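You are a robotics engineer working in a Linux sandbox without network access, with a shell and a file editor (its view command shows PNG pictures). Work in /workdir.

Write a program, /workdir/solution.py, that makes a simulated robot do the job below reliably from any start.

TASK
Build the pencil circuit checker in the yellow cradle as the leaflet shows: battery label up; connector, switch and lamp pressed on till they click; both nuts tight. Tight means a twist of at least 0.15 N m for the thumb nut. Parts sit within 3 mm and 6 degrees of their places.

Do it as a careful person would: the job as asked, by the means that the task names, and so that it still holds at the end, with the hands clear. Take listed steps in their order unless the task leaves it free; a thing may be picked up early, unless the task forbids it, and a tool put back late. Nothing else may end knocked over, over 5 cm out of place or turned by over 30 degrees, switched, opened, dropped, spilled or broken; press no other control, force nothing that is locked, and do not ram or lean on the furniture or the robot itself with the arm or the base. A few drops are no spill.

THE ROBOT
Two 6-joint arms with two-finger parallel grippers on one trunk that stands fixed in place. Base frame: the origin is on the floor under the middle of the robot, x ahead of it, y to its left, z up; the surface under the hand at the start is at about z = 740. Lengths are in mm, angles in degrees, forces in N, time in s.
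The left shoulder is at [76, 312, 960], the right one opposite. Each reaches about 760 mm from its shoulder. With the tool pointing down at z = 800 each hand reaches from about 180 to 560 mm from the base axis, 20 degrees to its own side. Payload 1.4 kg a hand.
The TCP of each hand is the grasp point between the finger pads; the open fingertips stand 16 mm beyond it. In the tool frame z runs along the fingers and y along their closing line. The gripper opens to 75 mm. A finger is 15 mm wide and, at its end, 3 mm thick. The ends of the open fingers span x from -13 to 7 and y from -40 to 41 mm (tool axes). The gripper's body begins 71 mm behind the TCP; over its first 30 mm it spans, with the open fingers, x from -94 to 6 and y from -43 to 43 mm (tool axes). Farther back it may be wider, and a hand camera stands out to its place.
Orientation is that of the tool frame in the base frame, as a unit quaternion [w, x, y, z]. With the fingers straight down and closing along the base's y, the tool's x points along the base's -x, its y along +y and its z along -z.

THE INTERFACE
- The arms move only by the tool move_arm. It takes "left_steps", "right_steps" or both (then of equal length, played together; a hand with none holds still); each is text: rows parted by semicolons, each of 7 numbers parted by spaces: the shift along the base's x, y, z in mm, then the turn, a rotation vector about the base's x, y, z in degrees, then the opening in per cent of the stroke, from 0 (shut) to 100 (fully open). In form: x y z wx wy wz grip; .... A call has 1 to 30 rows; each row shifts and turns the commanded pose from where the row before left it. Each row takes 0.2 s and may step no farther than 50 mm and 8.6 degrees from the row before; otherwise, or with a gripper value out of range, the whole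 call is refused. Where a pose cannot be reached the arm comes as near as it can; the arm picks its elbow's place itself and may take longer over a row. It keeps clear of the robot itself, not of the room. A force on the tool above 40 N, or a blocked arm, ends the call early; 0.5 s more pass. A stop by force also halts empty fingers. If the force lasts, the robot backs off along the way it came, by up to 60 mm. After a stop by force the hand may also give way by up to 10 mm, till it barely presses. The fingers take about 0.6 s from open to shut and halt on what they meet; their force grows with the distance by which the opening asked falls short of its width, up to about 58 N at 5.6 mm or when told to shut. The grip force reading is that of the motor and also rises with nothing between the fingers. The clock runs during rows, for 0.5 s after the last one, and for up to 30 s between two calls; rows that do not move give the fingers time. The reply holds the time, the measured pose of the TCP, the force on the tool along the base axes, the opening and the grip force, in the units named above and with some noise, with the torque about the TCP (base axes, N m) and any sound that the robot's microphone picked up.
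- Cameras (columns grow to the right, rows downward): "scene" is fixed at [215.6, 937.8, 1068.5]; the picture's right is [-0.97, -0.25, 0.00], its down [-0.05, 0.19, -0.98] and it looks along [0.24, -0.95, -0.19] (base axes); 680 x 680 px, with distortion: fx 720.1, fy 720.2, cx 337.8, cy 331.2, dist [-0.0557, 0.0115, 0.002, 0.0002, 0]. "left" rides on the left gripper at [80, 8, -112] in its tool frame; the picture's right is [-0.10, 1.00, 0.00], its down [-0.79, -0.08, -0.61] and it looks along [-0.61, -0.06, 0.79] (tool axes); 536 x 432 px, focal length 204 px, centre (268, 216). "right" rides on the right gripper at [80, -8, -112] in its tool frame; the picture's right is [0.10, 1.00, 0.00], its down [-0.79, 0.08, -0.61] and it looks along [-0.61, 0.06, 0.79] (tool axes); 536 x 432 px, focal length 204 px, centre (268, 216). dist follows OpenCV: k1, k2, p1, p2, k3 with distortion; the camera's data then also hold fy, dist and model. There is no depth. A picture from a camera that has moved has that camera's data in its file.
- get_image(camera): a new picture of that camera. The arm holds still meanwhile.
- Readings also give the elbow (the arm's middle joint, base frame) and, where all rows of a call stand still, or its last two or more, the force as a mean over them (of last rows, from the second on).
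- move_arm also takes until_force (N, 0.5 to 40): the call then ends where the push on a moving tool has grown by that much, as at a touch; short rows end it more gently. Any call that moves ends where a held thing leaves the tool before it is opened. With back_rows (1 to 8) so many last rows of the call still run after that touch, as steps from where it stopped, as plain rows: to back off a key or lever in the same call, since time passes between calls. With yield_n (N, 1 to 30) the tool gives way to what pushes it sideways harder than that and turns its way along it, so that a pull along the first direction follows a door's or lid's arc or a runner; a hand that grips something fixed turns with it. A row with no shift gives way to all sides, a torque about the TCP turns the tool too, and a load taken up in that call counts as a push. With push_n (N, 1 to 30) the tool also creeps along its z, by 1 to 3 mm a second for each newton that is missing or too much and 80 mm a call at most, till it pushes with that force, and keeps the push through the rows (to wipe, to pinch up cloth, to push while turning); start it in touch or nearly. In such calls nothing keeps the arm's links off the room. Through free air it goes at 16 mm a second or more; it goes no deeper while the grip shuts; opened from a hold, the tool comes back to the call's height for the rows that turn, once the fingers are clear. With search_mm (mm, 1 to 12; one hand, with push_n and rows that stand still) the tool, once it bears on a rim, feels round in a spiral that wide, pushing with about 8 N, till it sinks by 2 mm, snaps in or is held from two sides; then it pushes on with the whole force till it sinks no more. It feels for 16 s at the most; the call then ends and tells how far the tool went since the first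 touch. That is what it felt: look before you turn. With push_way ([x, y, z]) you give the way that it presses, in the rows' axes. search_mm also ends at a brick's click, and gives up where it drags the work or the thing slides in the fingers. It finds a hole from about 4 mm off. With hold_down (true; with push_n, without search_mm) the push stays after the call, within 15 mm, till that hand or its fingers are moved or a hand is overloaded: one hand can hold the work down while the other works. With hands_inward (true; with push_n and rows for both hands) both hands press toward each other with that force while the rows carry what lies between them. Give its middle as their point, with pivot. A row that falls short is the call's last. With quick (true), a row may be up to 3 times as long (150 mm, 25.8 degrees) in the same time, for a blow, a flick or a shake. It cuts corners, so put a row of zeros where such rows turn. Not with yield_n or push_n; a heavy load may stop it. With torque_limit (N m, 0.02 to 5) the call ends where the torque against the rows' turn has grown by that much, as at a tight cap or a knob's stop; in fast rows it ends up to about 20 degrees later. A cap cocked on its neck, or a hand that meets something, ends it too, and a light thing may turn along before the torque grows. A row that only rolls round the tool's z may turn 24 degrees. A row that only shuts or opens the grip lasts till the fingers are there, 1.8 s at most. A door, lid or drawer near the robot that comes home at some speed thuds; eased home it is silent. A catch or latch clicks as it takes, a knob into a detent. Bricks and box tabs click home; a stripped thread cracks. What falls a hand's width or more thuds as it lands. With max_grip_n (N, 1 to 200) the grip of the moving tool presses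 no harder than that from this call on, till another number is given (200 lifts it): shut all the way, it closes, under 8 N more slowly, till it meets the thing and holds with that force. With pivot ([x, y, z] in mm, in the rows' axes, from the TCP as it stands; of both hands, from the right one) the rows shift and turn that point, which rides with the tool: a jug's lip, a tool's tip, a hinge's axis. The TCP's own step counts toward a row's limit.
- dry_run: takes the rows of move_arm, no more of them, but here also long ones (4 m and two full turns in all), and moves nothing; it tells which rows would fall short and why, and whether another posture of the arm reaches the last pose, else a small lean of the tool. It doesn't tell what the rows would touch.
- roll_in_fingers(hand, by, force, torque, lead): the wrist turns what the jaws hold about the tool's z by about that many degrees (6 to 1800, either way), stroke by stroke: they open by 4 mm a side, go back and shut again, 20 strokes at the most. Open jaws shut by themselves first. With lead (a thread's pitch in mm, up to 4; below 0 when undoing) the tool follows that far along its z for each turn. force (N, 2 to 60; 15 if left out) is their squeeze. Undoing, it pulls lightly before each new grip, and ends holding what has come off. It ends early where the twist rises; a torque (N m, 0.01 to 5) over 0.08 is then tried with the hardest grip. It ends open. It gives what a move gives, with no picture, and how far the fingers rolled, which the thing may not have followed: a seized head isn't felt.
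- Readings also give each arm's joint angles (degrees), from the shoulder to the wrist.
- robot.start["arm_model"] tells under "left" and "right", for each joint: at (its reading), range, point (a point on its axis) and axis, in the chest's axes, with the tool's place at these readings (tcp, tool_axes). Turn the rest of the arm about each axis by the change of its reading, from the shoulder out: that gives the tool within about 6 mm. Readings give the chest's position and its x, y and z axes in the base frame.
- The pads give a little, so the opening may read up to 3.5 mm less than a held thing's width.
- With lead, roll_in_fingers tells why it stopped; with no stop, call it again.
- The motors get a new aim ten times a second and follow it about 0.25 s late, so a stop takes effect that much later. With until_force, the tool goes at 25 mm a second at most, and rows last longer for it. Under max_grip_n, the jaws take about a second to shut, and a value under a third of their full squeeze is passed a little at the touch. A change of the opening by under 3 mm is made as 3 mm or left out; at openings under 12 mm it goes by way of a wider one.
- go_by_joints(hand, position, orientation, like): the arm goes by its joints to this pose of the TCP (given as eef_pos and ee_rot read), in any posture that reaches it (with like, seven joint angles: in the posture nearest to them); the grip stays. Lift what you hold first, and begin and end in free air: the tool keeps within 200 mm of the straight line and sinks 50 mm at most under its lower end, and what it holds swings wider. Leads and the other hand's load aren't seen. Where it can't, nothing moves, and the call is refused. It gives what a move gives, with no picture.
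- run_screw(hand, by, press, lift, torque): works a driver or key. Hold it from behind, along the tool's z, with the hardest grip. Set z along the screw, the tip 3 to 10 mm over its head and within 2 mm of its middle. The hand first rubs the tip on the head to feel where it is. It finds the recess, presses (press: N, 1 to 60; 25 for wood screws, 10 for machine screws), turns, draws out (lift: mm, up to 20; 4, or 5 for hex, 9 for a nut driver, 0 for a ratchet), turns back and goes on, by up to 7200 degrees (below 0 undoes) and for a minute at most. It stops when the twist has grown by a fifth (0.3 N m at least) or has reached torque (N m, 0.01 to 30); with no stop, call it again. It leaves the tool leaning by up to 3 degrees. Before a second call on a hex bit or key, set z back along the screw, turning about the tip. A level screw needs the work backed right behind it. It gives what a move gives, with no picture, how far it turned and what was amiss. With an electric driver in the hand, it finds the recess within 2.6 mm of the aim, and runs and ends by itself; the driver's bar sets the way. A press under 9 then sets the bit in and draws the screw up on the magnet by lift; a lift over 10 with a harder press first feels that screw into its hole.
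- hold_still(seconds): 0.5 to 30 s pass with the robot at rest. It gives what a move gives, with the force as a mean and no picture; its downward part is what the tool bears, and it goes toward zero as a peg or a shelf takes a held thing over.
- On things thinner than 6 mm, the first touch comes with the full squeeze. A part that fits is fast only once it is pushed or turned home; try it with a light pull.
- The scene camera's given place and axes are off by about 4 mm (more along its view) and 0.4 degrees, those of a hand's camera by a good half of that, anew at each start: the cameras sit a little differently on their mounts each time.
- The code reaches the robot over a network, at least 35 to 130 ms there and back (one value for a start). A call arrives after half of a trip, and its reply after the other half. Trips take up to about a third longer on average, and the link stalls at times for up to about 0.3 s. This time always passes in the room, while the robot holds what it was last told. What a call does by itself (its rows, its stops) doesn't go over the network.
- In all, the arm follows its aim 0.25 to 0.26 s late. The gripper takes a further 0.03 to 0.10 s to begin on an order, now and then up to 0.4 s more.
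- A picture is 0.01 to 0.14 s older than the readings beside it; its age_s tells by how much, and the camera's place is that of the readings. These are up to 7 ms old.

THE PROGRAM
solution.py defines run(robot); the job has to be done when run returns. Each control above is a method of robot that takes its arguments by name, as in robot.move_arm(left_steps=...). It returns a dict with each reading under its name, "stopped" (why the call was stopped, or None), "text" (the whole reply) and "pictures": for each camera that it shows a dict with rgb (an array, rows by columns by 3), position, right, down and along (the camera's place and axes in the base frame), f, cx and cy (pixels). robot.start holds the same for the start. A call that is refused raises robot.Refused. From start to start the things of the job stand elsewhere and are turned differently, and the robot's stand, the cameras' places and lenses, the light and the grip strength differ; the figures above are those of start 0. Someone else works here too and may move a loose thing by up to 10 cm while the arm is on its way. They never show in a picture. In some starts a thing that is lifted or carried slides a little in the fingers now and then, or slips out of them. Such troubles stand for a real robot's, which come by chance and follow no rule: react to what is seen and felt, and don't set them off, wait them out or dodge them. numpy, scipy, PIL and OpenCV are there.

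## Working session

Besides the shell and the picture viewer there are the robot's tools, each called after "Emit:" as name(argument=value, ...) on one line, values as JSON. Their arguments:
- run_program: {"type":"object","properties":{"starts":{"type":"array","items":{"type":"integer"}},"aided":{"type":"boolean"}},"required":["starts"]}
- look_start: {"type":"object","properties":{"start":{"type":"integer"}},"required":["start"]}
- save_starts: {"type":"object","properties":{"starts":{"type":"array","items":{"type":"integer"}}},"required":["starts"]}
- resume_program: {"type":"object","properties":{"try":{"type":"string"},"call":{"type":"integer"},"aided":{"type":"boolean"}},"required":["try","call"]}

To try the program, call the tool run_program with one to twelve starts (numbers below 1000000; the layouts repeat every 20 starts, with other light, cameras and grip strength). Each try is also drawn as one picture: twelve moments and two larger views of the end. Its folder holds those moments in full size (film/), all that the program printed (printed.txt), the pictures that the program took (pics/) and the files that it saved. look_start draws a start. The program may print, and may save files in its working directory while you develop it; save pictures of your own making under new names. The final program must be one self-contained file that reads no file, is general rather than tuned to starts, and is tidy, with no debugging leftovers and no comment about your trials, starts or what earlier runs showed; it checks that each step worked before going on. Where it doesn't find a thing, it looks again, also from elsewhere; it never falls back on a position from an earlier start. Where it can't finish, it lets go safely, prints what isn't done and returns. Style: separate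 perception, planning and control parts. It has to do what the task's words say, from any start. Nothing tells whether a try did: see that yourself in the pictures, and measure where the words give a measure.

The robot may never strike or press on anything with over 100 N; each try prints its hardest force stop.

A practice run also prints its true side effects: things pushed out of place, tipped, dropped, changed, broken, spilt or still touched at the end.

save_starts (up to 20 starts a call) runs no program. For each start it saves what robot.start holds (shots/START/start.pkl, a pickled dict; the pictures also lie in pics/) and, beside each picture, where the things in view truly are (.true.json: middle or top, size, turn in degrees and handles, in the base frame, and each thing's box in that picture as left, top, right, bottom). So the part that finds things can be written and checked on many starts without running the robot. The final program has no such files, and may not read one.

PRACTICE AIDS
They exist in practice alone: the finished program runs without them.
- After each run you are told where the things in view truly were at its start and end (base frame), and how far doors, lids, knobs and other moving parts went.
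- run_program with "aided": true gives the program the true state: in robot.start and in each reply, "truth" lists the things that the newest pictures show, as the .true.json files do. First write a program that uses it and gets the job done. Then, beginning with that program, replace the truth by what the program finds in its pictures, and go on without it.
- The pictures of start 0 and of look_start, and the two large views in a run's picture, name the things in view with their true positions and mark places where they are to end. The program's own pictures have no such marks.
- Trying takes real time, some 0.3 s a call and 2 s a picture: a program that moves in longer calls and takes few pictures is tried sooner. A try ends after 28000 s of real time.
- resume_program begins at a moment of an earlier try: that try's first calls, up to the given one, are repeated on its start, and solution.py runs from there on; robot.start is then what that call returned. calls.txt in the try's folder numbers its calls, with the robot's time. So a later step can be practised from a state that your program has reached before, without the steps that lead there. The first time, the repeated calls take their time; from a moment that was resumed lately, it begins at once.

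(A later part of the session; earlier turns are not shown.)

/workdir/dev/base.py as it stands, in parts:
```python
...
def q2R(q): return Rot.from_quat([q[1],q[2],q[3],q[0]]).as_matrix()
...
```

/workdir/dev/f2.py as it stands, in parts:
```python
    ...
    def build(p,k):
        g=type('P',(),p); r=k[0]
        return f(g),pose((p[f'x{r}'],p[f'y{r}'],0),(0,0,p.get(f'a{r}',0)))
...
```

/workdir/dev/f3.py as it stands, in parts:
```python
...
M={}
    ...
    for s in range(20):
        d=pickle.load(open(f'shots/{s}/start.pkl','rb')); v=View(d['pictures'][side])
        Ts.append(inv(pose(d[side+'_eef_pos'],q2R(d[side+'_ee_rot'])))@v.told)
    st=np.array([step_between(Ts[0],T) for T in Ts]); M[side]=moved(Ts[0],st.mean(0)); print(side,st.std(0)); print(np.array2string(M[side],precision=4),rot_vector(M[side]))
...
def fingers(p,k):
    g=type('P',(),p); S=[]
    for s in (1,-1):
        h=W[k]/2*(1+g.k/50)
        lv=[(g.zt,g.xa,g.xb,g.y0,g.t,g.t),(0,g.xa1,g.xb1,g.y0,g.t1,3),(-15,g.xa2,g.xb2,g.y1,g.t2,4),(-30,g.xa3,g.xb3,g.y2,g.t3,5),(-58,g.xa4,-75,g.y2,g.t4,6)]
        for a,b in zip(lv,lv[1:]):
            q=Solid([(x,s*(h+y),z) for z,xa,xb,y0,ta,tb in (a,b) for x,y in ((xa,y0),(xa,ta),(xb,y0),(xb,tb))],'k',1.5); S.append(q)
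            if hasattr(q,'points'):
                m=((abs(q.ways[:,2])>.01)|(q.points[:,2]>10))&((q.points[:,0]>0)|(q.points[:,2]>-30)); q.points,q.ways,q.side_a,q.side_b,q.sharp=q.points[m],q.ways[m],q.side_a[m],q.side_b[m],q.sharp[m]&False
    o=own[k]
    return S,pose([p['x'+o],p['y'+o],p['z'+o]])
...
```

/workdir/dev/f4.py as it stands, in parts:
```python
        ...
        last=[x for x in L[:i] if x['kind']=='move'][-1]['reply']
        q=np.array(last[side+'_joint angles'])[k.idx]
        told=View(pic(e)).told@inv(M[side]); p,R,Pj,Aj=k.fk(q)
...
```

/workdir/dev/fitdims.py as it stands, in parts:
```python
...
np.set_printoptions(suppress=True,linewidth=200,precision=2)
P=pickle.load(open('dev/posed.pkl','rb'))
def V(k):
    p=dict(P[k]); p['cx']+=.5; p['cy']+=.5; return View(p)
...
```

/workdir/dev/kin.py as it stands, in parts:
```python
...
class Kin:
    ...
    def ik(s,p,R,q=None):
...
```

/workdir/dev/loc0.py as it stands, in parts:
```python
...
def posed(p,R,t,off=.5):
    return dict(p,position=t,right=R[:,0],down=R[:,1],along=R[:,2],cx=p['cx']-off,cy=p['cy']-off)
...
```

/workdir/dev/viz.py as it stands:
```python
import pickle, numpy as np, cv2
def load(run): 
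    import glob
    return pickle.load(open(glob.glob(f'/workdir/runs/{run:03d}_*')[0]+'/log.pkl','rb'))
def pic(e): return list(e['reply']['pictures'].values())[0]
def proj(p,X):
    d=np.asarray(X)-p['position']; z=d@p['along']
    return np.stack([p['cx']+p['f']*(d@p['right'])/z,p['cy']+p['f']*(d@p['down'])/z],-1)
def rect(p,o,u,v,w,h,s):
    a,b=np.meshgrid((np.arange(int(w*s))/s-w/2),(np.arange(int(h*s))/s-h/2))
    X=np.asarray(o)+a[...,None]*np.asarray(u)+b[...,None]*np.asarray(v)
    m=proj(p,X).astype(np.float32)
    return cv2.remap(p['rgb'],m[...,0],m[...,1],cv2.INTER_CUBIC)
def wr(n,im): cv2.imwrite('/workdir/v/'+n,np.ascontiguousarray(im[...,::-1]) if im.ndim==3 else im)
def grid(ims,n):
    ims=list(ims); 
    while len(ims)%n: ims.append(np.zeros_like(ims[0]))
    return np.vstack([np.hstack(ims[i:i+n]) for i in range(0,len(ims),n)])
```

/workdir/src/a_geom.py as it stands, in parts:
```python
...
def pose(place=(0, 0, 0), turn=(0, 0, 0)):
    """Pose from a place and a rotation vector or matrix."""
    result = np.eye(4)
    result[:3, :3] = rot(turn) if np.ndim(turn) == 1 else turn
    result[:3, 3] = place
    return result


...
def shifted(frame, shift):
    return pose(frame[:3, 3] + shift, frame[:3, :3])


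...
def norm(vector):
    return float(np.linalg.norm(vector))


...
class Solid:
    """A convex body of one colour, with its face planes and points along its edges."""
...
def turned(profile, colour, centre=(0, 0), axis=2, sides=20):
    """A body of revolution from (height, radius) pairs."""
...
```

```bash
cd /workdir && sed -i 's/lv=\[(g.zt,/lv=[(15.7,/; s/(1+g.k\/50)/1/' dev/f3.py && python3 dev/f3.py | tail -3; cat > dev/f5.py <<'E'
exec(open('dev/f4.py').read().replace("print(","(lambda *a:0)("))
side='right'; L=load(5); d=pickle.load(open('shots/11/start.pkl','rb')); k=Kin(d,side)
prev=k.at; rows=[]
for i,e in enumerate(L):
    if e['kind']!='move' or e['side']!=side: continue
    r=e['reply']; q=np.array(r[side+'_joint angles'])[k.idx]
    qc=k.ik(e['cp'],e['cR'],q)[0]; qr=k.ik(np.array(r[side+'_eef_pos']),q2R(r[side+'_ee_rot']),q)[0]
    qt=None
    if (5,i+1) in P and side in L[i+1]['reply']['pictures']:
        T=shifted(V((5,i+1)).camera,(425,-45,752))@inv(M[side]); qt=k.ik(T[:3,3],T[:3,:3],q)[0]-qr
    if i>66 or i%4==3: print(i,'dq',(qc-prev).round(1),'lag',qr-qc,'true-read',qt)
    prev=qc
E
python3 dev/f5.py
```

```text
{'zt': 14.03, 'xa': 5.52, 'xb': -4.85, 'y0': 0.32, 't': 2.99, 'xa1': 7.59, 'xb1': -18.59, 't1': 4.08, 'xa2': 7.89, 'xb2': -28.42, 'y1': 0.43, 't2': 6.56, 'xa3': 7.55, 'xb3': -41.51, 'y2': 1.25, 't3': 13.31, 'xa4': 8.54, 't4': 23.61, 'k': 0.0}
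[ 0.01 -0.27 -0.05] [1.97 1.21 2.04]
{'13l': array([ 1.22,  1.15, -1.33]), '13r': array([ 1.75, -0.12,  0.64]), '11r': array([ 1.77, -1.14,  0.49]), '11l': array([ 0.05, -1.29,  1.79])}
3 dq [ -0.   14.   33.6 -47.6  -0.   -0. ] lag [-0.09 -0.4   0.52 -0.28 -0.18  0.04] true-read [ 0.96  0.3  -0.67  0.54  3.07 -0.24]
7 dq [ 0.   7.3  1.7 -9.   0.   0. ] lag [ 0.05 -0.35  0.04  0.52 -0.21  0.38] true-read [-0.02  1.12  1.04 -4.56  2.97 -2.82]
11 dq [  0.    9.    4.5 -13.5   0.   -0. ] lag [-0.07  0.31 -0.74  0.56  0.01  0.09] true-read [ 1.23  0.25 -0.46  0.76  3.53 -0.02]
15 dq [-0.   7.5  1.3 -8.9 -0.  -0. ] lag [ 0.24 -0.25 -0.22  0.79  0.6   0.2 ] true-read [ 1.22 -0.38 -0.02  1.04  3.46 -0.15]
19 dq [ 0.   5.9  1.3 -7.2 -0.  -0. ] lag [ 0.06  0.14 -0.45  0.35  0.3   0.16] true-read [ 1.2  -0.16 -0.44  1.5   3.21 -0.31]
23 dq [ -0.    6.4   6.  -12.4  -0.   -0. ] lag [ 0.04 -0.3   0.07 -0.09 -0.24 -0.25] true-read [ 1.11  0.41 -0.68  0.81  3.38 -0.07]
27 dq [-0.   3.2  3.3 -6.5 -0.  -0. ] lag [-0.07 -0.01 -0.85  1.    0.05  0.04] true-read [ 1.24  0.67 -1.11  0.97  3.42  0.07]
31 dq [-0.   4.4  3.4 -7.8 -0.   0. ] lag [ 0.02 -0.18  0.07  0.04 -0.3  -0.27] true-read [ 0.92  0.57 -1.04  0.75  3.06 -0.19]
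35 dq [ 0.   2.9  3.8 -6.7  0.   0. ] lag [ 0.01 -0.45  0.56 -0.12  0.24  0.3 ] true-read [ 1.03  0.85 -1.73  1.1   3.   -0.09]
39 dq [ 0.   6.6  0.4 -7.   0.  -0. ] lag [-0.28 -0.83  0.08 -0.12 -0.45 -0.3 ] true-read [ 1.15 -0.44 -0.05  0.6   2.4   0.28]
43 dq [ 0.   6.1  0.8 -6.9  0.  -0. ] lag [ 0.   -0.11 -0.08  0.45  0.44 -0.02] true-read [ 1.47 -0.44  0.31 -0.04  3.    0.89]
47 dq [-0.   8.6  0.5 -9.1 -0.   0. ] lag [-0.02 -0.05  0.35 -0.17 -0.44 -0.5 ] true-read [ 1.03 -0.58 -0.23  1.09  2.7   0.26]
51 dq [-0.   8.6  0.6 -9.2  0.  -0. ] lag [ 0.22  0.05  0.45 -0.46  0.14  0.42] true-read [ 1.51 -0.69  0.13  0.59  3.15  0.61]
55 dq [ 11.7  13.1 -17.    4.    0.   11.7] lag [-0.3   0.57 -1.33  1.92  1.57 -0.17] true-read None
68 dq [ -1.6  14.2   7.7 -21.9   0.  -71.6] lag [ 0.1   0.03 -0.34  0.41 -0.05  0.44] true-read [ 0.9   0.5  -0.94  0.41  3.11  0.41]
70 dq [-0.1  0.2 -0.3  0.1  0.  -0.1] lag [ 0.17  0.11 -0.25  0.39  0.    0.51] true-read [ 0.89  0.53 -0.84  0.22  3.05  0.32]
72 dq [-0.1  0.2 -0.3  0.1 -0.  -0.1] lag [ 0.25 -0.06 -0.09  0.15 -0.    0.48] true-read [ 0.87  0.52 -0.88  0.31  3.06  0.34]
74 dq [-0.1  0.2 -0.3  0.1 -0.  -0.1] lag [ 0.29 -0.04 -0.03  0.07 -0.    0.63] true-read [ 0.89  0.55 -0.93  0.25  3.06  0.2 ]
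76 dq [-0.1  0.2 -0.3  0.1 -0.  -0.1] lag [ 0.22 -0.06 -0.04 -0.05 -0.05  0.45] true-read [ 1.01  0.51 -0.88  0.24  3.12  0.32]
78 dq [ 0.1 -0.2  0.3 -0.1 -0.   0.1] lag [ 0.19  0.08 -0.33  0.1  -0.05  0.42] true-read [ 0.98  0.58 -0.95  0.27  3.11  0.29]
80 dq [ 0.1 -0.2  0.3 -0.1  0.   0.1] lag [ 0.23  0.2  -0.38  0.18 -0.    0.46] true-read [ 0.89  0.64 -1.01  0.33  3.07  0.2 ]
82 dq [ 0.1 -0.2  0.3 -0.1 -0.   0.1] lag [ 0.16  0.37 -0.69  0.32 -0.    0.39] true-read [ 0.9   0.65 -1.    0.34  3.06  0.21]
84 dq [ 0.1 -0.2  0.3 -0.1  0.   0.1] lag [ 0.16  0.58 -0.85  0.52  0.    0.28] true-read [ 0.84  0.61 -0.89  0.28  3.05  0.26]
86 dq [ 0.1 -0.2  0.3 -0.1  0.   0.1] lag [ 0.14  0.52 -0.38  0.37  0.01  0.25] true-read [ 0.84  0.65 -0.92  0.32  3.05  0.24]
88 dq [ 0.1 -0.2  0.3 -0.1 -0.   0.1] lag [ 0.18  0.61 -0.77  0.67  0.01  0.18] true-read [ 0.78  0.58 -0.78  0.16  3.05  0.25]
90 dq [ 0.1  0.1 -0.2  0.1 -0.   0.1] lag [ 0.15  0.42 -0.45  0.44  0.06  0.04] true-read [ 0.75  0.67 -0.94  0.32  3.    0.27]
92 dq [ 0.1  0.1 -0.2  0.1 -0.   0.1] lag [ 0.15  0.47 -0.71  0.59 -0.04 -0.08] true-read [ 0.81  0.55 -0.8   0.18  3.1   0.26]
94 dq [ 0.1  0.1 -0.2  0.1 -0.   0.1] lag [ 0.11  0.42 -0.61  0.54 -0.04 -0.24] true-read [ 0.81  0.5  -0.76  0.14  3.1   0.3 ]
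96 dq [ 0.1  0.1 -0.2  0.1  0.   0.1] lag [ 0.19  0.32 -0.53  0.46  0.   -0.15] true-read [ 0.79  0.52 -0.8   0.17  3.05  0.2 ]
98 dq [-0.1 -0.1  0.2 -0.1  0.  -0.1] lag [ 0.27  0.38 -0.58  0.45  0.   -0.07] true-read [ 0.84  0.54 -0.82  0.21  3.06  0.24]
100 dq [-0.1 -0.1  0.2 -0.1  0.  -0.1] lag [ 0.25  0.29 -0.27  0.23  0.    0.02] true-read [ 0.98  0.71 -1.1   0.48  3.05  0.28]
102 dq [-0.1 -0.1  0.2 -0.1  0.  -0.1] lag [ 0.21  0.47 -0.64  0.53 -0.05  0.09] true-read [ 1.14  0.61 -0.87  0.25  3.1   0.32]
104 dq [-0.1 -0.1  0.2 -0.1  0.  -0.1] lag [ 0.23  0.61 -0.81  0.55 -0.05  0.23] true-read [ 1.14  0.55 -0.84  0.26  3.1   0.3 ]
106 dq [-0.1 -0.1  0.2 -0.1  0.  -0.1] lag [ 0.31  0.45 -0.49  0.44  0.05  0.43] true-read [ 1.09  0.72 -1.05  0.44  3.    0.22]
108 dq [-0.1 -0.1  0.2 -0.1 -0.  -0.1] lag [ 0.28  0.56 -0.65  0.6   0.01  0.51] true-read [ 1.12  0.65 -0.9   0.29  3.05  0.25]
110 dq [-0.  -0.1 -0.1  0.2 -0.  -0. ] lag [ 0.23  0.48 -0.54  0.46  0.06  0.46] true-read [ 1.08  0.63 -0.87  0.25  3.    0.24]
112 dq [ 0.  -0.1 -0.1  0.2 -0.   0. ] lag [ 0.22  0.51 -0.46  0.31 -0.05  0.44] true-read [ 1.09  0.64 -0.88  0.24  3.1   0.25]
114 dq [-0.  -0.1 -0.1  0.2 -0.  -0. ] lag [ 0.16  0.58 -0.41  0.19 -0.04  0.38] true-read [ 1.1   0.64 -0.87  0.18  3.1   0.25]
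116 dq [-0.  -0.1 -0.1  0.2 -0.  -0. ] lag [ 0.2   0.41 -0.3  -0.   -0.05  0.32] true-read [ 1.05  0.6  -0.9   0.22  3.11  0.31]
118 dq [ 0.   0.1  0.1 -0.2  0.  -0. ] lag [ 0.2   0.31 -0.38  0.17 -0.05  0.32] true-read [ 1.05  0.6  -0.9   0.22  3.11  0.31]
120 dq [-0.   0.1  0.1 -0.2  0.  -0. ] lag [ 0.25  0.22 -0.3   0.33  0.    0.37] true-read [ 1.    0.57 -0.84  0.23  3.05  0.26]
122 dq [ 0.   0.1  0.1 -0.2  0.   0. ] lag [ 0.26  0.23 -0.47  0.49  0.    0.37] true-read [ 0.99  0.46 -0.77  0.23  3.05  0.25]
124 dq [-0.   0.1  0.1 -0.2  0.  -0. ] lag [ 0.25  0.04 -0.33  0.54  0.    0.37] true-read [ 0.99  0.56 -0.87  0.25  3.05  0.26]
126 dq [ 0.   0.1  0.1 -0.2  0.  -0. ] lag [ 0.25 -0.06 -0.39  0.7   0.    0.37] true-read [ 0.99  0.56 -0.89  0.27  3.05  0.26]
128 dq [ 0.   0.1  0.1 -0.2 -0.   0. ] lag [ 0.28  0.07 -0.56  0.74  0.    0.39] true-read [ 0.97  0.48 -0.78  0.2   3.05  0.23]
```

```bash
cd /workdir && python3 - <<'E'
import sys; sys.path.insert(0,'dev')
from viz import *
ims=[]
for s in range(20):
    d=pickle.load(open(f'shots/{s}/start.pkl','rb')); o=[]
    for c in ('left','right'):
        im=d['pictures'][c]['rgb']; h=cv2.cvtColor(im,cv2.COLOR_RGB2HSV)
        g=(abs(h[...,0].astype(int)-80)<14)&(h[...,1]>110); y=(abs(h[...,0].astype(int)-21)<8)&(h[...,1]>190)&(h[...,2]>70)
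        k=im[385:425,240:300].reshape(-1,3); 
        o+=[np.median(im[g],0).astype(int),int(np.median(h[g][:,0])*2),np.median(im[y],0).astype(int) if y.any() else 0,np.median(k,0).astype(int),round(float(np.diff(im[385:425,240:300,1].astype(float),axis=0).std()),1),'|']
        if c=='right': ims.append(im[100:300,118:418])
    print(s,*o)
wr('a.png',grid(ims,5))
E
```

```text
0 [ 45 119  96] 162 [158 112  21] [56 57 57] 2.2 | [ 44 111  91] 162 [117  87  18] [41 44 44] 0.9 |
1 [ 43 107  87] 160 [169 126  29] [32 34 35] 1.6 | [ 46 117 101] 166 [145 104  23] [47 49 52] 1.1 |
2 [ 43 108  86] 160 [174 123  31] [46 46 45] 1.5 | [ 46 110  90] 160 [167 122  36] [48 48 48] 1.2 |
3 [ 46 114  91] 160 [181 133  33] [35 36 36] 1.4 | [ 41 100  82] 162 [147 109  30] [42 42 42] 1.5 |
4 [ 45 114  93] 162 [173 129  29] [52 53 53] 5.0 | [ 45 110  90] 160 [152 110  31] [46 47 46] 1.5 |
5 [ 43 106  87] 162 [134  97  28] [41 41 42] 0.8 | [ 53 123  99] 160 [134  91  22] [59 58 57] 2.8 |
6 [36 92 75] 164 [99 74 21] [30 32 33] 1.0 | [ 49 118  99] 164 [92 62  9] [52 54 54] 1.8 |
7 [40 96 76] 158 [165 118  29] [37 37 36] 2.4 | [ 51 121  98] 160 [184 131  33] [43 44 43] 0.8 |
8 [38 96 79] 162 [161 117  28] [48 48 49] 1.0 | [37 96 78] 162 [120  87  25] [34 34 34] 1.7 |
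9 [ 53 129 106] 162 [181 135  38] [48 50 52] 0.8 | [ 45 112  92] 162 [119  83  17] [45 47 48] 1.8 |
10 [ 53 124  98] 158 [198 146  41] [54 54 51] 1.1 | [ 46 111  91] 162 [114  83  14] [45 48 48] 1.8 |
11 [ 45 115  96] 164 [122  89  18] [39 43 45] 2.0 | [ 44 105  86] 162 [134  91  25] [45 44 44] 0.8 |
12 [ 41 101  84] 164 [152 112  31] [46 48 50] 2.4 | [ 43 108  89] 164 [115  86  22] [47 50 52] 1.0 |
13 [40 98 77] 158 [157 112  31] [43 42 41] 1.1 | [ 44 103  81] 158 [154 107  33] [47 45 43] 0.8 |
14 [ 42 102  81] 160 [159 114  27] [39 39 38] 2.2 | [ 46 107  87] 160 [168 118  32] [49 48 46] 1.0 |
15 [ 45 108  88] 162 [135  94  29] [30 30 31] 1.6 | [ 44 106  87] 162 [102  71  19] [43 44 44] 1.6 |
16 [ 37 105  90] 166 [101  79  17] [20 26 28] 0.9 | [ 43 105  86] 162 [136 100  29] [44 46 46] 1.4 |
17 [ 39 102  83] 162 [110  79  22] [23 26 27] 0.8 | [ 40 103  84] 162 [109  81  22] [43 45 45] 2.8 |
18 [ 51 125 101] 160 [141 102  28] [49 49 48] 2.3 | [ 46 102  81] 158 [143  99  32] [45 42 41] 0.9 |
19 [ 41 105  85] 162 [149 109  32] [24 26 26] 1.0 | [ 44 108  88] 162 [125  88  24] [52 53 53] 1.0 |
```

View /workdir/v/a.png

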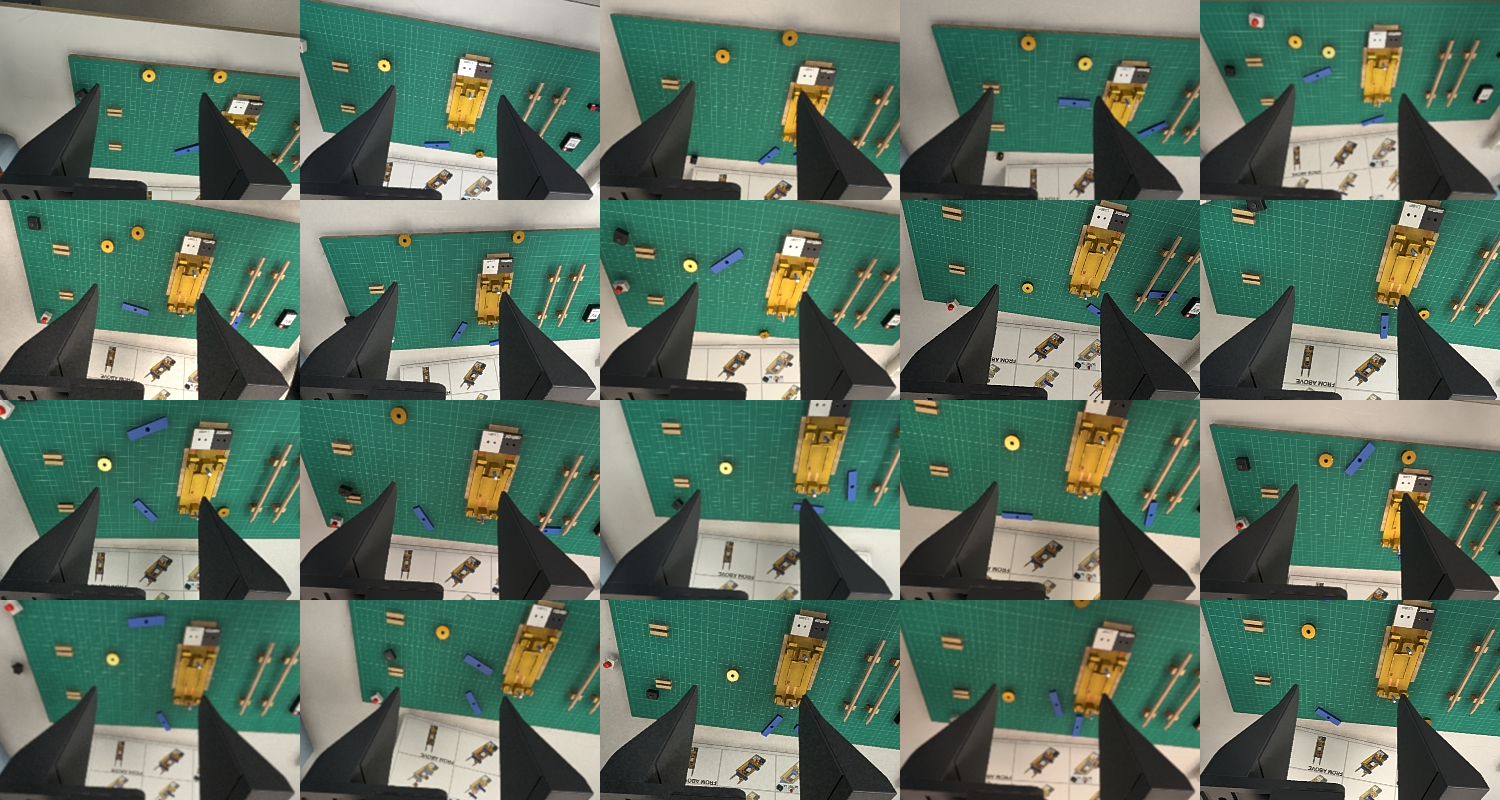

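```bash
cd /workdir
cat > src/b_models.py <<'E'
# ======================================================================================
# Models of the kit, the work board and the gripper
# ======================================================================================

GREEN, BLACK, WHITE, RED, BLUE, YELLOW, BRASS, WOOD, STEEL = range(9)

GRID_PITCH = 10.0
HEAVY_LINE_AT = (0.0, 30.0)             # every fifth line from these is heavy
MAT_HALF = np.array([150.0, 330.0])
TABLE_LEVEL = -12.0
TABLE_IN_BASE = 740.0

STUDS_X = (-44.0, 50.0)
STUD_TOP = 42.0
THREAD_PITCH = 1.0
NOTCH_Y = 23.0
SOCKET_X = -88.0


def cradle_solids():
    solids = [box((-103, 60), (-29.7, 29.7), (0, 5), YELLOW),
              box((-103, -73), (0, 29.7), (5, 14), BLACK),
              box((-103, -73), (-29.7, 0), (5, 14), WHITE),
              box((-29.2, -26.3), (-15.8, 15.8), (5, 13.9), YELLOW)]
    for side in (1, -1):
        solids += [box((-26, 18), (13.8 * side, 15.7 * side), (5, 9), YELLOW),
                   box((-60.9, -56.6), (16.1 * side, 29.9 * side), (5, 22), YELLOW),
                   box((23.2, 39.3), (5 * side, 9 * side), (5, 5.05), RED)]
        solids += [turned([(14, 2.05), (14.05, 2.05)], STEEL, (SOCKET_X, y * side), sides=10) for y in (10, 20)]
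    for x in STUDS_X:
        solids += [box((x - 9.7, x + 9.7), (-8, 8), (5, 22), YELLOW),
                   turned([(22, 2.95), (STUD_TOP - 0.8, 2.95), (STUD_TOP, 2.2)], STEEL, (x, 0), sides=10)]
        for side in (1, -1):
            y = NOTCH_Y * side
            solids += [box((x + 7.7 * side, x + 9.7 * side), (-8, 8), (22, 26.8), YELLOW),
                       box((x - 5, x + 5), (y - 6.9, y + 6.9), (5, 15.5), YELLOW)]
            solids += [box((x - 5, x + 5), (y + 4.7 * lip, y + 6.9 * lip), (15.5, 21.2), YELLOW) for lip in (1, -1)]
    return solids


CRADLE = cradle_solids()
CRADLE_MIDDLE = np.array([-8.0, 0.0, 8.0])      # of its yellow area
JIG = [box((-71, 28), (30.3, 36.3), (0, 4), WOOD), box((-71, 28), (-36.3, -30.3), (0, 4), WOOD),
       box((-109.3, -103.3), (-22, 22), (0, 4), WOOD), box((60.3, 66.3), (-22, 22), (0, 4), WOOD)]
BOARD = [box(MAT_HALF[0] * np.array([-1, 1]), MAT_HALF[1] * np.array([-1, 1]), (TABLE_LEVEL, 0), GREEN)]
TABLE = [box((-450, 450), (-700, 700), (TABLE_LEVEL - 30, TABLE_LEVEL), WHITE)]

# Room that is left to the leaning leaflet behind the board and to the tubs beside it.
KEEP_OUT = [Solid([(x, y, z) for y in (-320, 240) for x, z in ((186, 25), (303, 255), (400, 25))], WHITE),
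            box((-250, 300), (430, 700), (TABLE_LEVEL, 85), WHITE),
            box((-250, 400), (-700, -460), (TABLE_LEVEL, 85), WHITE)]

UPRIGHT, UPSIDE_DOWN = (0, 0, 0), (180, 0, 0)
ON_SIDES = [(90, 0, 0), (-90, 0, 0)]
ON_ENDS = [(0, 90, 0), (0, -90, 0)]


class Kind:
    """A kind of thing.  Its first solid is the body that the fingers hold, about its origin.

    rests: the turns in which it can lie on a level surface.
    twins: the turns that leave it looking and working the same.
    jaws: the axes along which the fingers may close on it.
    """

    def __init__(self, name, solids, telltale, rests=(UPRIGHT,), twins=(), jaws=(0, 1, 2)):
        self.name, self.solids, self.telltale, self.jaws = name, solids, telltale, jaws
        self.rests = [rot(turn) for turn in rests]
        self.twins = [pose()] + [pose(turn=turn) for turn in twins]
        self.corners = np.vstack([solid.corners for solid in solids])
        self.radius = np.linalg.norm(self.corners, axis=1).max()

    def resting(self, place, turn, level):
        """Its pose when it lies so turned on a surface at that level."""
        return pose((place[0], place[1], level - (self.corners @ turn[2]).min()), turn)

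    def width(self, axis):
        return float(np.ptp(self.solids[0].corners @ axis))


def plug(name, colour, top, telltale):
    pins = [turned([(-14, 0.7), (-12.8, 1.5), (-6, 1.5)], BRASS, (x, 0), sides=8) for x in (-5, 5)]
    return Kind(name, [box((-9.85, 9.85), (-7.85, 7.85), (-5.9, 5.9), colour)] + top + pins, telltale,
                [UPRIGHT, ON_SIDES[0], ON_ENDS[0]], [(0, 0, 180)], jaws=(0, 1))


BATTERY = Kind("battery",
               [box((-22.8, 22.8), (-12.9, 12.9), (-8.7, 8.7), BLACK),
                box((-18, 10.7), (-11.2, 11.2), (8.7, 8.75), WHITE),
                box((12, 21.6), (-11.8, -2.8), (8.7, 8.75), RED),
                turned([(22.8, 2.8), (25.6, 2.8)], STEEL, (-6.35, 0), axis=0, sides=8),
                turned([(22.8, 4.0), (25.6, 4.0)], STEEL, (6.35, 0), axis=0, sides=8)],
               BLACK, [UPRIGHT, UPSIDE_DOWN] + ON_SIDES + ON_ENDS)
CONNECTOR = Kind("connector",
                 [box((-4.2, 4.2), (-12.8, 12.8), (-7, 7), BLACK),
                  box((-3.9, 3.9), (-12.3, -3.1), (7, 7.05), RED),
                  turned([(-4.2, 3.8), (-5.6, 3.8)], STEEL, (-6.35, 0), axis=0, sides=8),
                  turned([(-4.2, 2.6), (-5.6, 2.6)], STEEL, (6.35, 0), axis=0, sides=8)],
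                 BLACK, [UPRIGHT, UPSIDE_DOWN] + ON_SIDES + ON_ENDS)
PENCIL = Kind("pencil", [turned([(-86, 4.05), (69, 4.05), (85, 0.4)], WOOD, axis=0, sides=6)],
              WOOD, twins=[(angle, 0, 0) for angle in range(60, 360, 60)], jaws=(1,))
BAR = Kind("clamp bar",
           [box((-31, 31), (-7, 7), (-4.45, 4.45), BLUE), turned([(-4.5, 3.55), (4.5, 3.55)], STEEL, sides=12)],
           BLUE, [UPRIGHT, ON_SIDES[0]], [(0, 0, 180), (180, 0, 0), (0, 180, 0)])
NUT = Kind("thumb nut",
           [turned([(-4.9, 11), (4.9, 11)], BRASS, sides=24), turned([(-9, 6.5), (-4.9, 6.5)], BRASS, sides=12),
            turned([(-9.05, 3.1), (4.95, 3.1)], STEEL, sides=12)],
           BRASS, [UPRIGHT, UPSIDE_DOWN, ON_SIDES[0]], [(0, 0, angle) for angle in range(30, 360, 30)])
SWITCH = plug("switch", BLACK, [turned([(5.9, 5), (7.6, 5)], BLACK, sides=12),
                                turned([(7.6, 3.3), (11.8, 3.2)], BLACK, sides=12)], BLACK)
LAMP = plug("lamp", WHITE, [turned([(5.9, 5), (15, 4.8), (16.5, 3.8), (17, 2.3)], RED, sides=12)], RED)
PENCIL_REST = Kind("pencil rest",
                   [box((-5, 5), (-10, 10), (0, 14), WOOD), box((-5, 5), (5.2, 10), (14, 18), WOOD),
                    box((-5, 5), (-10, -5.2), (14, 18), WOOD)], WOOD, twins=[(0, 0, 180)])
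PLUG_REST = Kind("plug rest", [box((-12, 12), (3, 8), (0, 10), WOOD), box((-12, 12), (-8, -3), (0, 10), WOOD)],
                 WOOD, twins=[(0, 0, 180)])
PENCIL_REST_LEVEL = 14.0

# A finger in tool axes: z, its front and back edges in x, and its thickness at the front.
FINGER_SECTIONS = [(15.7, 5.5, -6.0, 2.9), (0.0, 7.4, -18.5, 4.1), (-15.0, 7.8, -28.5, 6.6),
                   (-30.0, 7.7, -41.5, 13.3), (-58.0, 8.4, -75.0, 23.6), (-72.0, 8.4, -94.0, 28.0)]
FINGER_RELIEF = (0.3, 0.3, 0.45, 1.25, 1.25, 1.25)
PALM = [box((-96, 12), (-66, 66), (-105, -66), BLACK), box((-82, -6), (-38, 38), (-270, -105), BLACK)]


def finger_solids(side):
    rings = [[(x, side * y, z) for x, y in ((front, gap), (front, thick), (back, gap), (back, min(thick, 5.0)))]
             for (z, front, back, thick), gap in zip(FINGER_SECTIONS, FINGER_RELIEF)]
    return [Solid(lower + upper, BLACK) for lower, upper in zip(rings, rings[1:])]


FINGERS = {side: finger_solids(side) for side in (1, -1)}


def gripper_bodies(tool, opening):
    return [(FINGERS[side], tool @ pose((0, side * opening / 2, 0))) for side in FINGERS] + [(PALM, tool)]


def support_level(place):
    return 0.0 if np.all(np.abs(place[:2]) < MAT_HALF) else TABLE_LEVEL


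E
python3 - <<'E'
import sys; sys.path.insert(0,'dev')
from viz import *
P=pickle.load(open('dev/posed.pkl','rb'))
ims=[]
def ticks(im,c,w,s):
    im=im.copy()
    for k in range(-w//2,w//2+1,10):
        a=int((k+w/2)*s); cv2.line(im,(a,0),(a,8),(255,255,255)); cv2.line(im,(0,a),(8,a),(255,255,255))
        if k%20==0: cv2.putText(im,str(c[0]+k),(a-12,22),0,.4,(255,255,255)); cv2.putText(im,str(c[1]-k),(10,a+4),0,.4,(255,255,255))
    return im
for k,c in (((4,27),(0,-240,10)),((4,29),(0,-240,10)),((5,57),(0,-240,10))):
    ims.append(ticks(rect(P[k],c,[1,0,0],[0,-1,0],160,160,3),c,160,3))
d=pickle.load(open('shots/14/start.pkl','rb')); c=(100,0,880)
wr('a.png',np.hstack(ims))
# platform of the robot from scene cameras
def ray(s,u,v):
    p=pickle.load(open(f'shots/{s}/start.pkl','rb'))['pictures']['scene']
    x,y=cv2.undistortPoints(np.array([[[u*1.7,v*1.7]]],float),np.array([[p['f'],0,p['cx']],[0,p['fy'],p['cy']],[0,0,1]]),p['dist']).ravel()
    d=p['right']*x+p['down']*y+p['along']; return p['position'],d/np.linalg.norm(d)
def tri(*px):
    A=np.zeros((3,3));b=np.zeros(3); rs=[ray(*q) for q in px]
    for o,d in rs: M=np.eye(3)-np.outer(d,d); A+=M; b+=M@o
    X=np.linalg.solve(A,b); print(X.round(),[round(float(np.linalg.norm(np.cross(X-o,d))),1) for o,d in rs])
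tri((10,204,273),(11,284,285),(7,190,254),(1,135,371)); tri((10,204,315),(11,281,321),(7,192,277))
E
```

```text
[146. 441. 877.] [16.4, 44.1, 26.5, 7.6]
[159. 392. 794.] [22.3, 40.4, 19.0]
```

View /workdir/v/a.png

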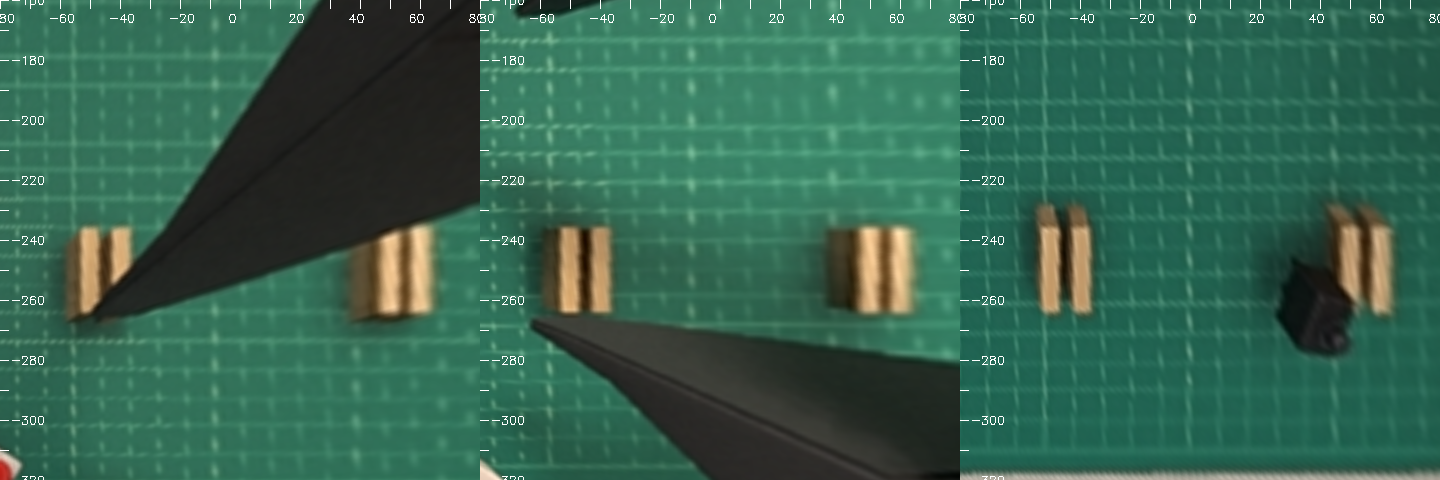

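```bash
cd /workdir; ls; ls dev src runs; wc -l src/* dev/*.py
```

```text
dev
pics
runs
shots
solution.py
src
start0
tab.py
v
dev:
base.py
f1.py
f2.py
f3.py
f4.py
f5.py
fitdims.py
kin.py
loc0.py
posed.pkl
reach.py
tri.py
viz.py

runs:
002_start1
003_start9
004_start13
005_start11

src:
a_geom.py
b_models.py
c_view.py
  134 src/a_geom.py
  142 src/b_models.py
   96 src/c_view.py
   36 dev/base.py
   29 dev/f1.py
   29 dev/f2.py
   56 dev/f3.py
   27 dev/f4.py
   12 dev/f5.py
   52 dev/fitdims.py
   28 dev/kin.py
   85 dev/loc0.py
   16 dev/reach.py
   36 dev/tri.py
   18 dev/viz.py
  796 total
```

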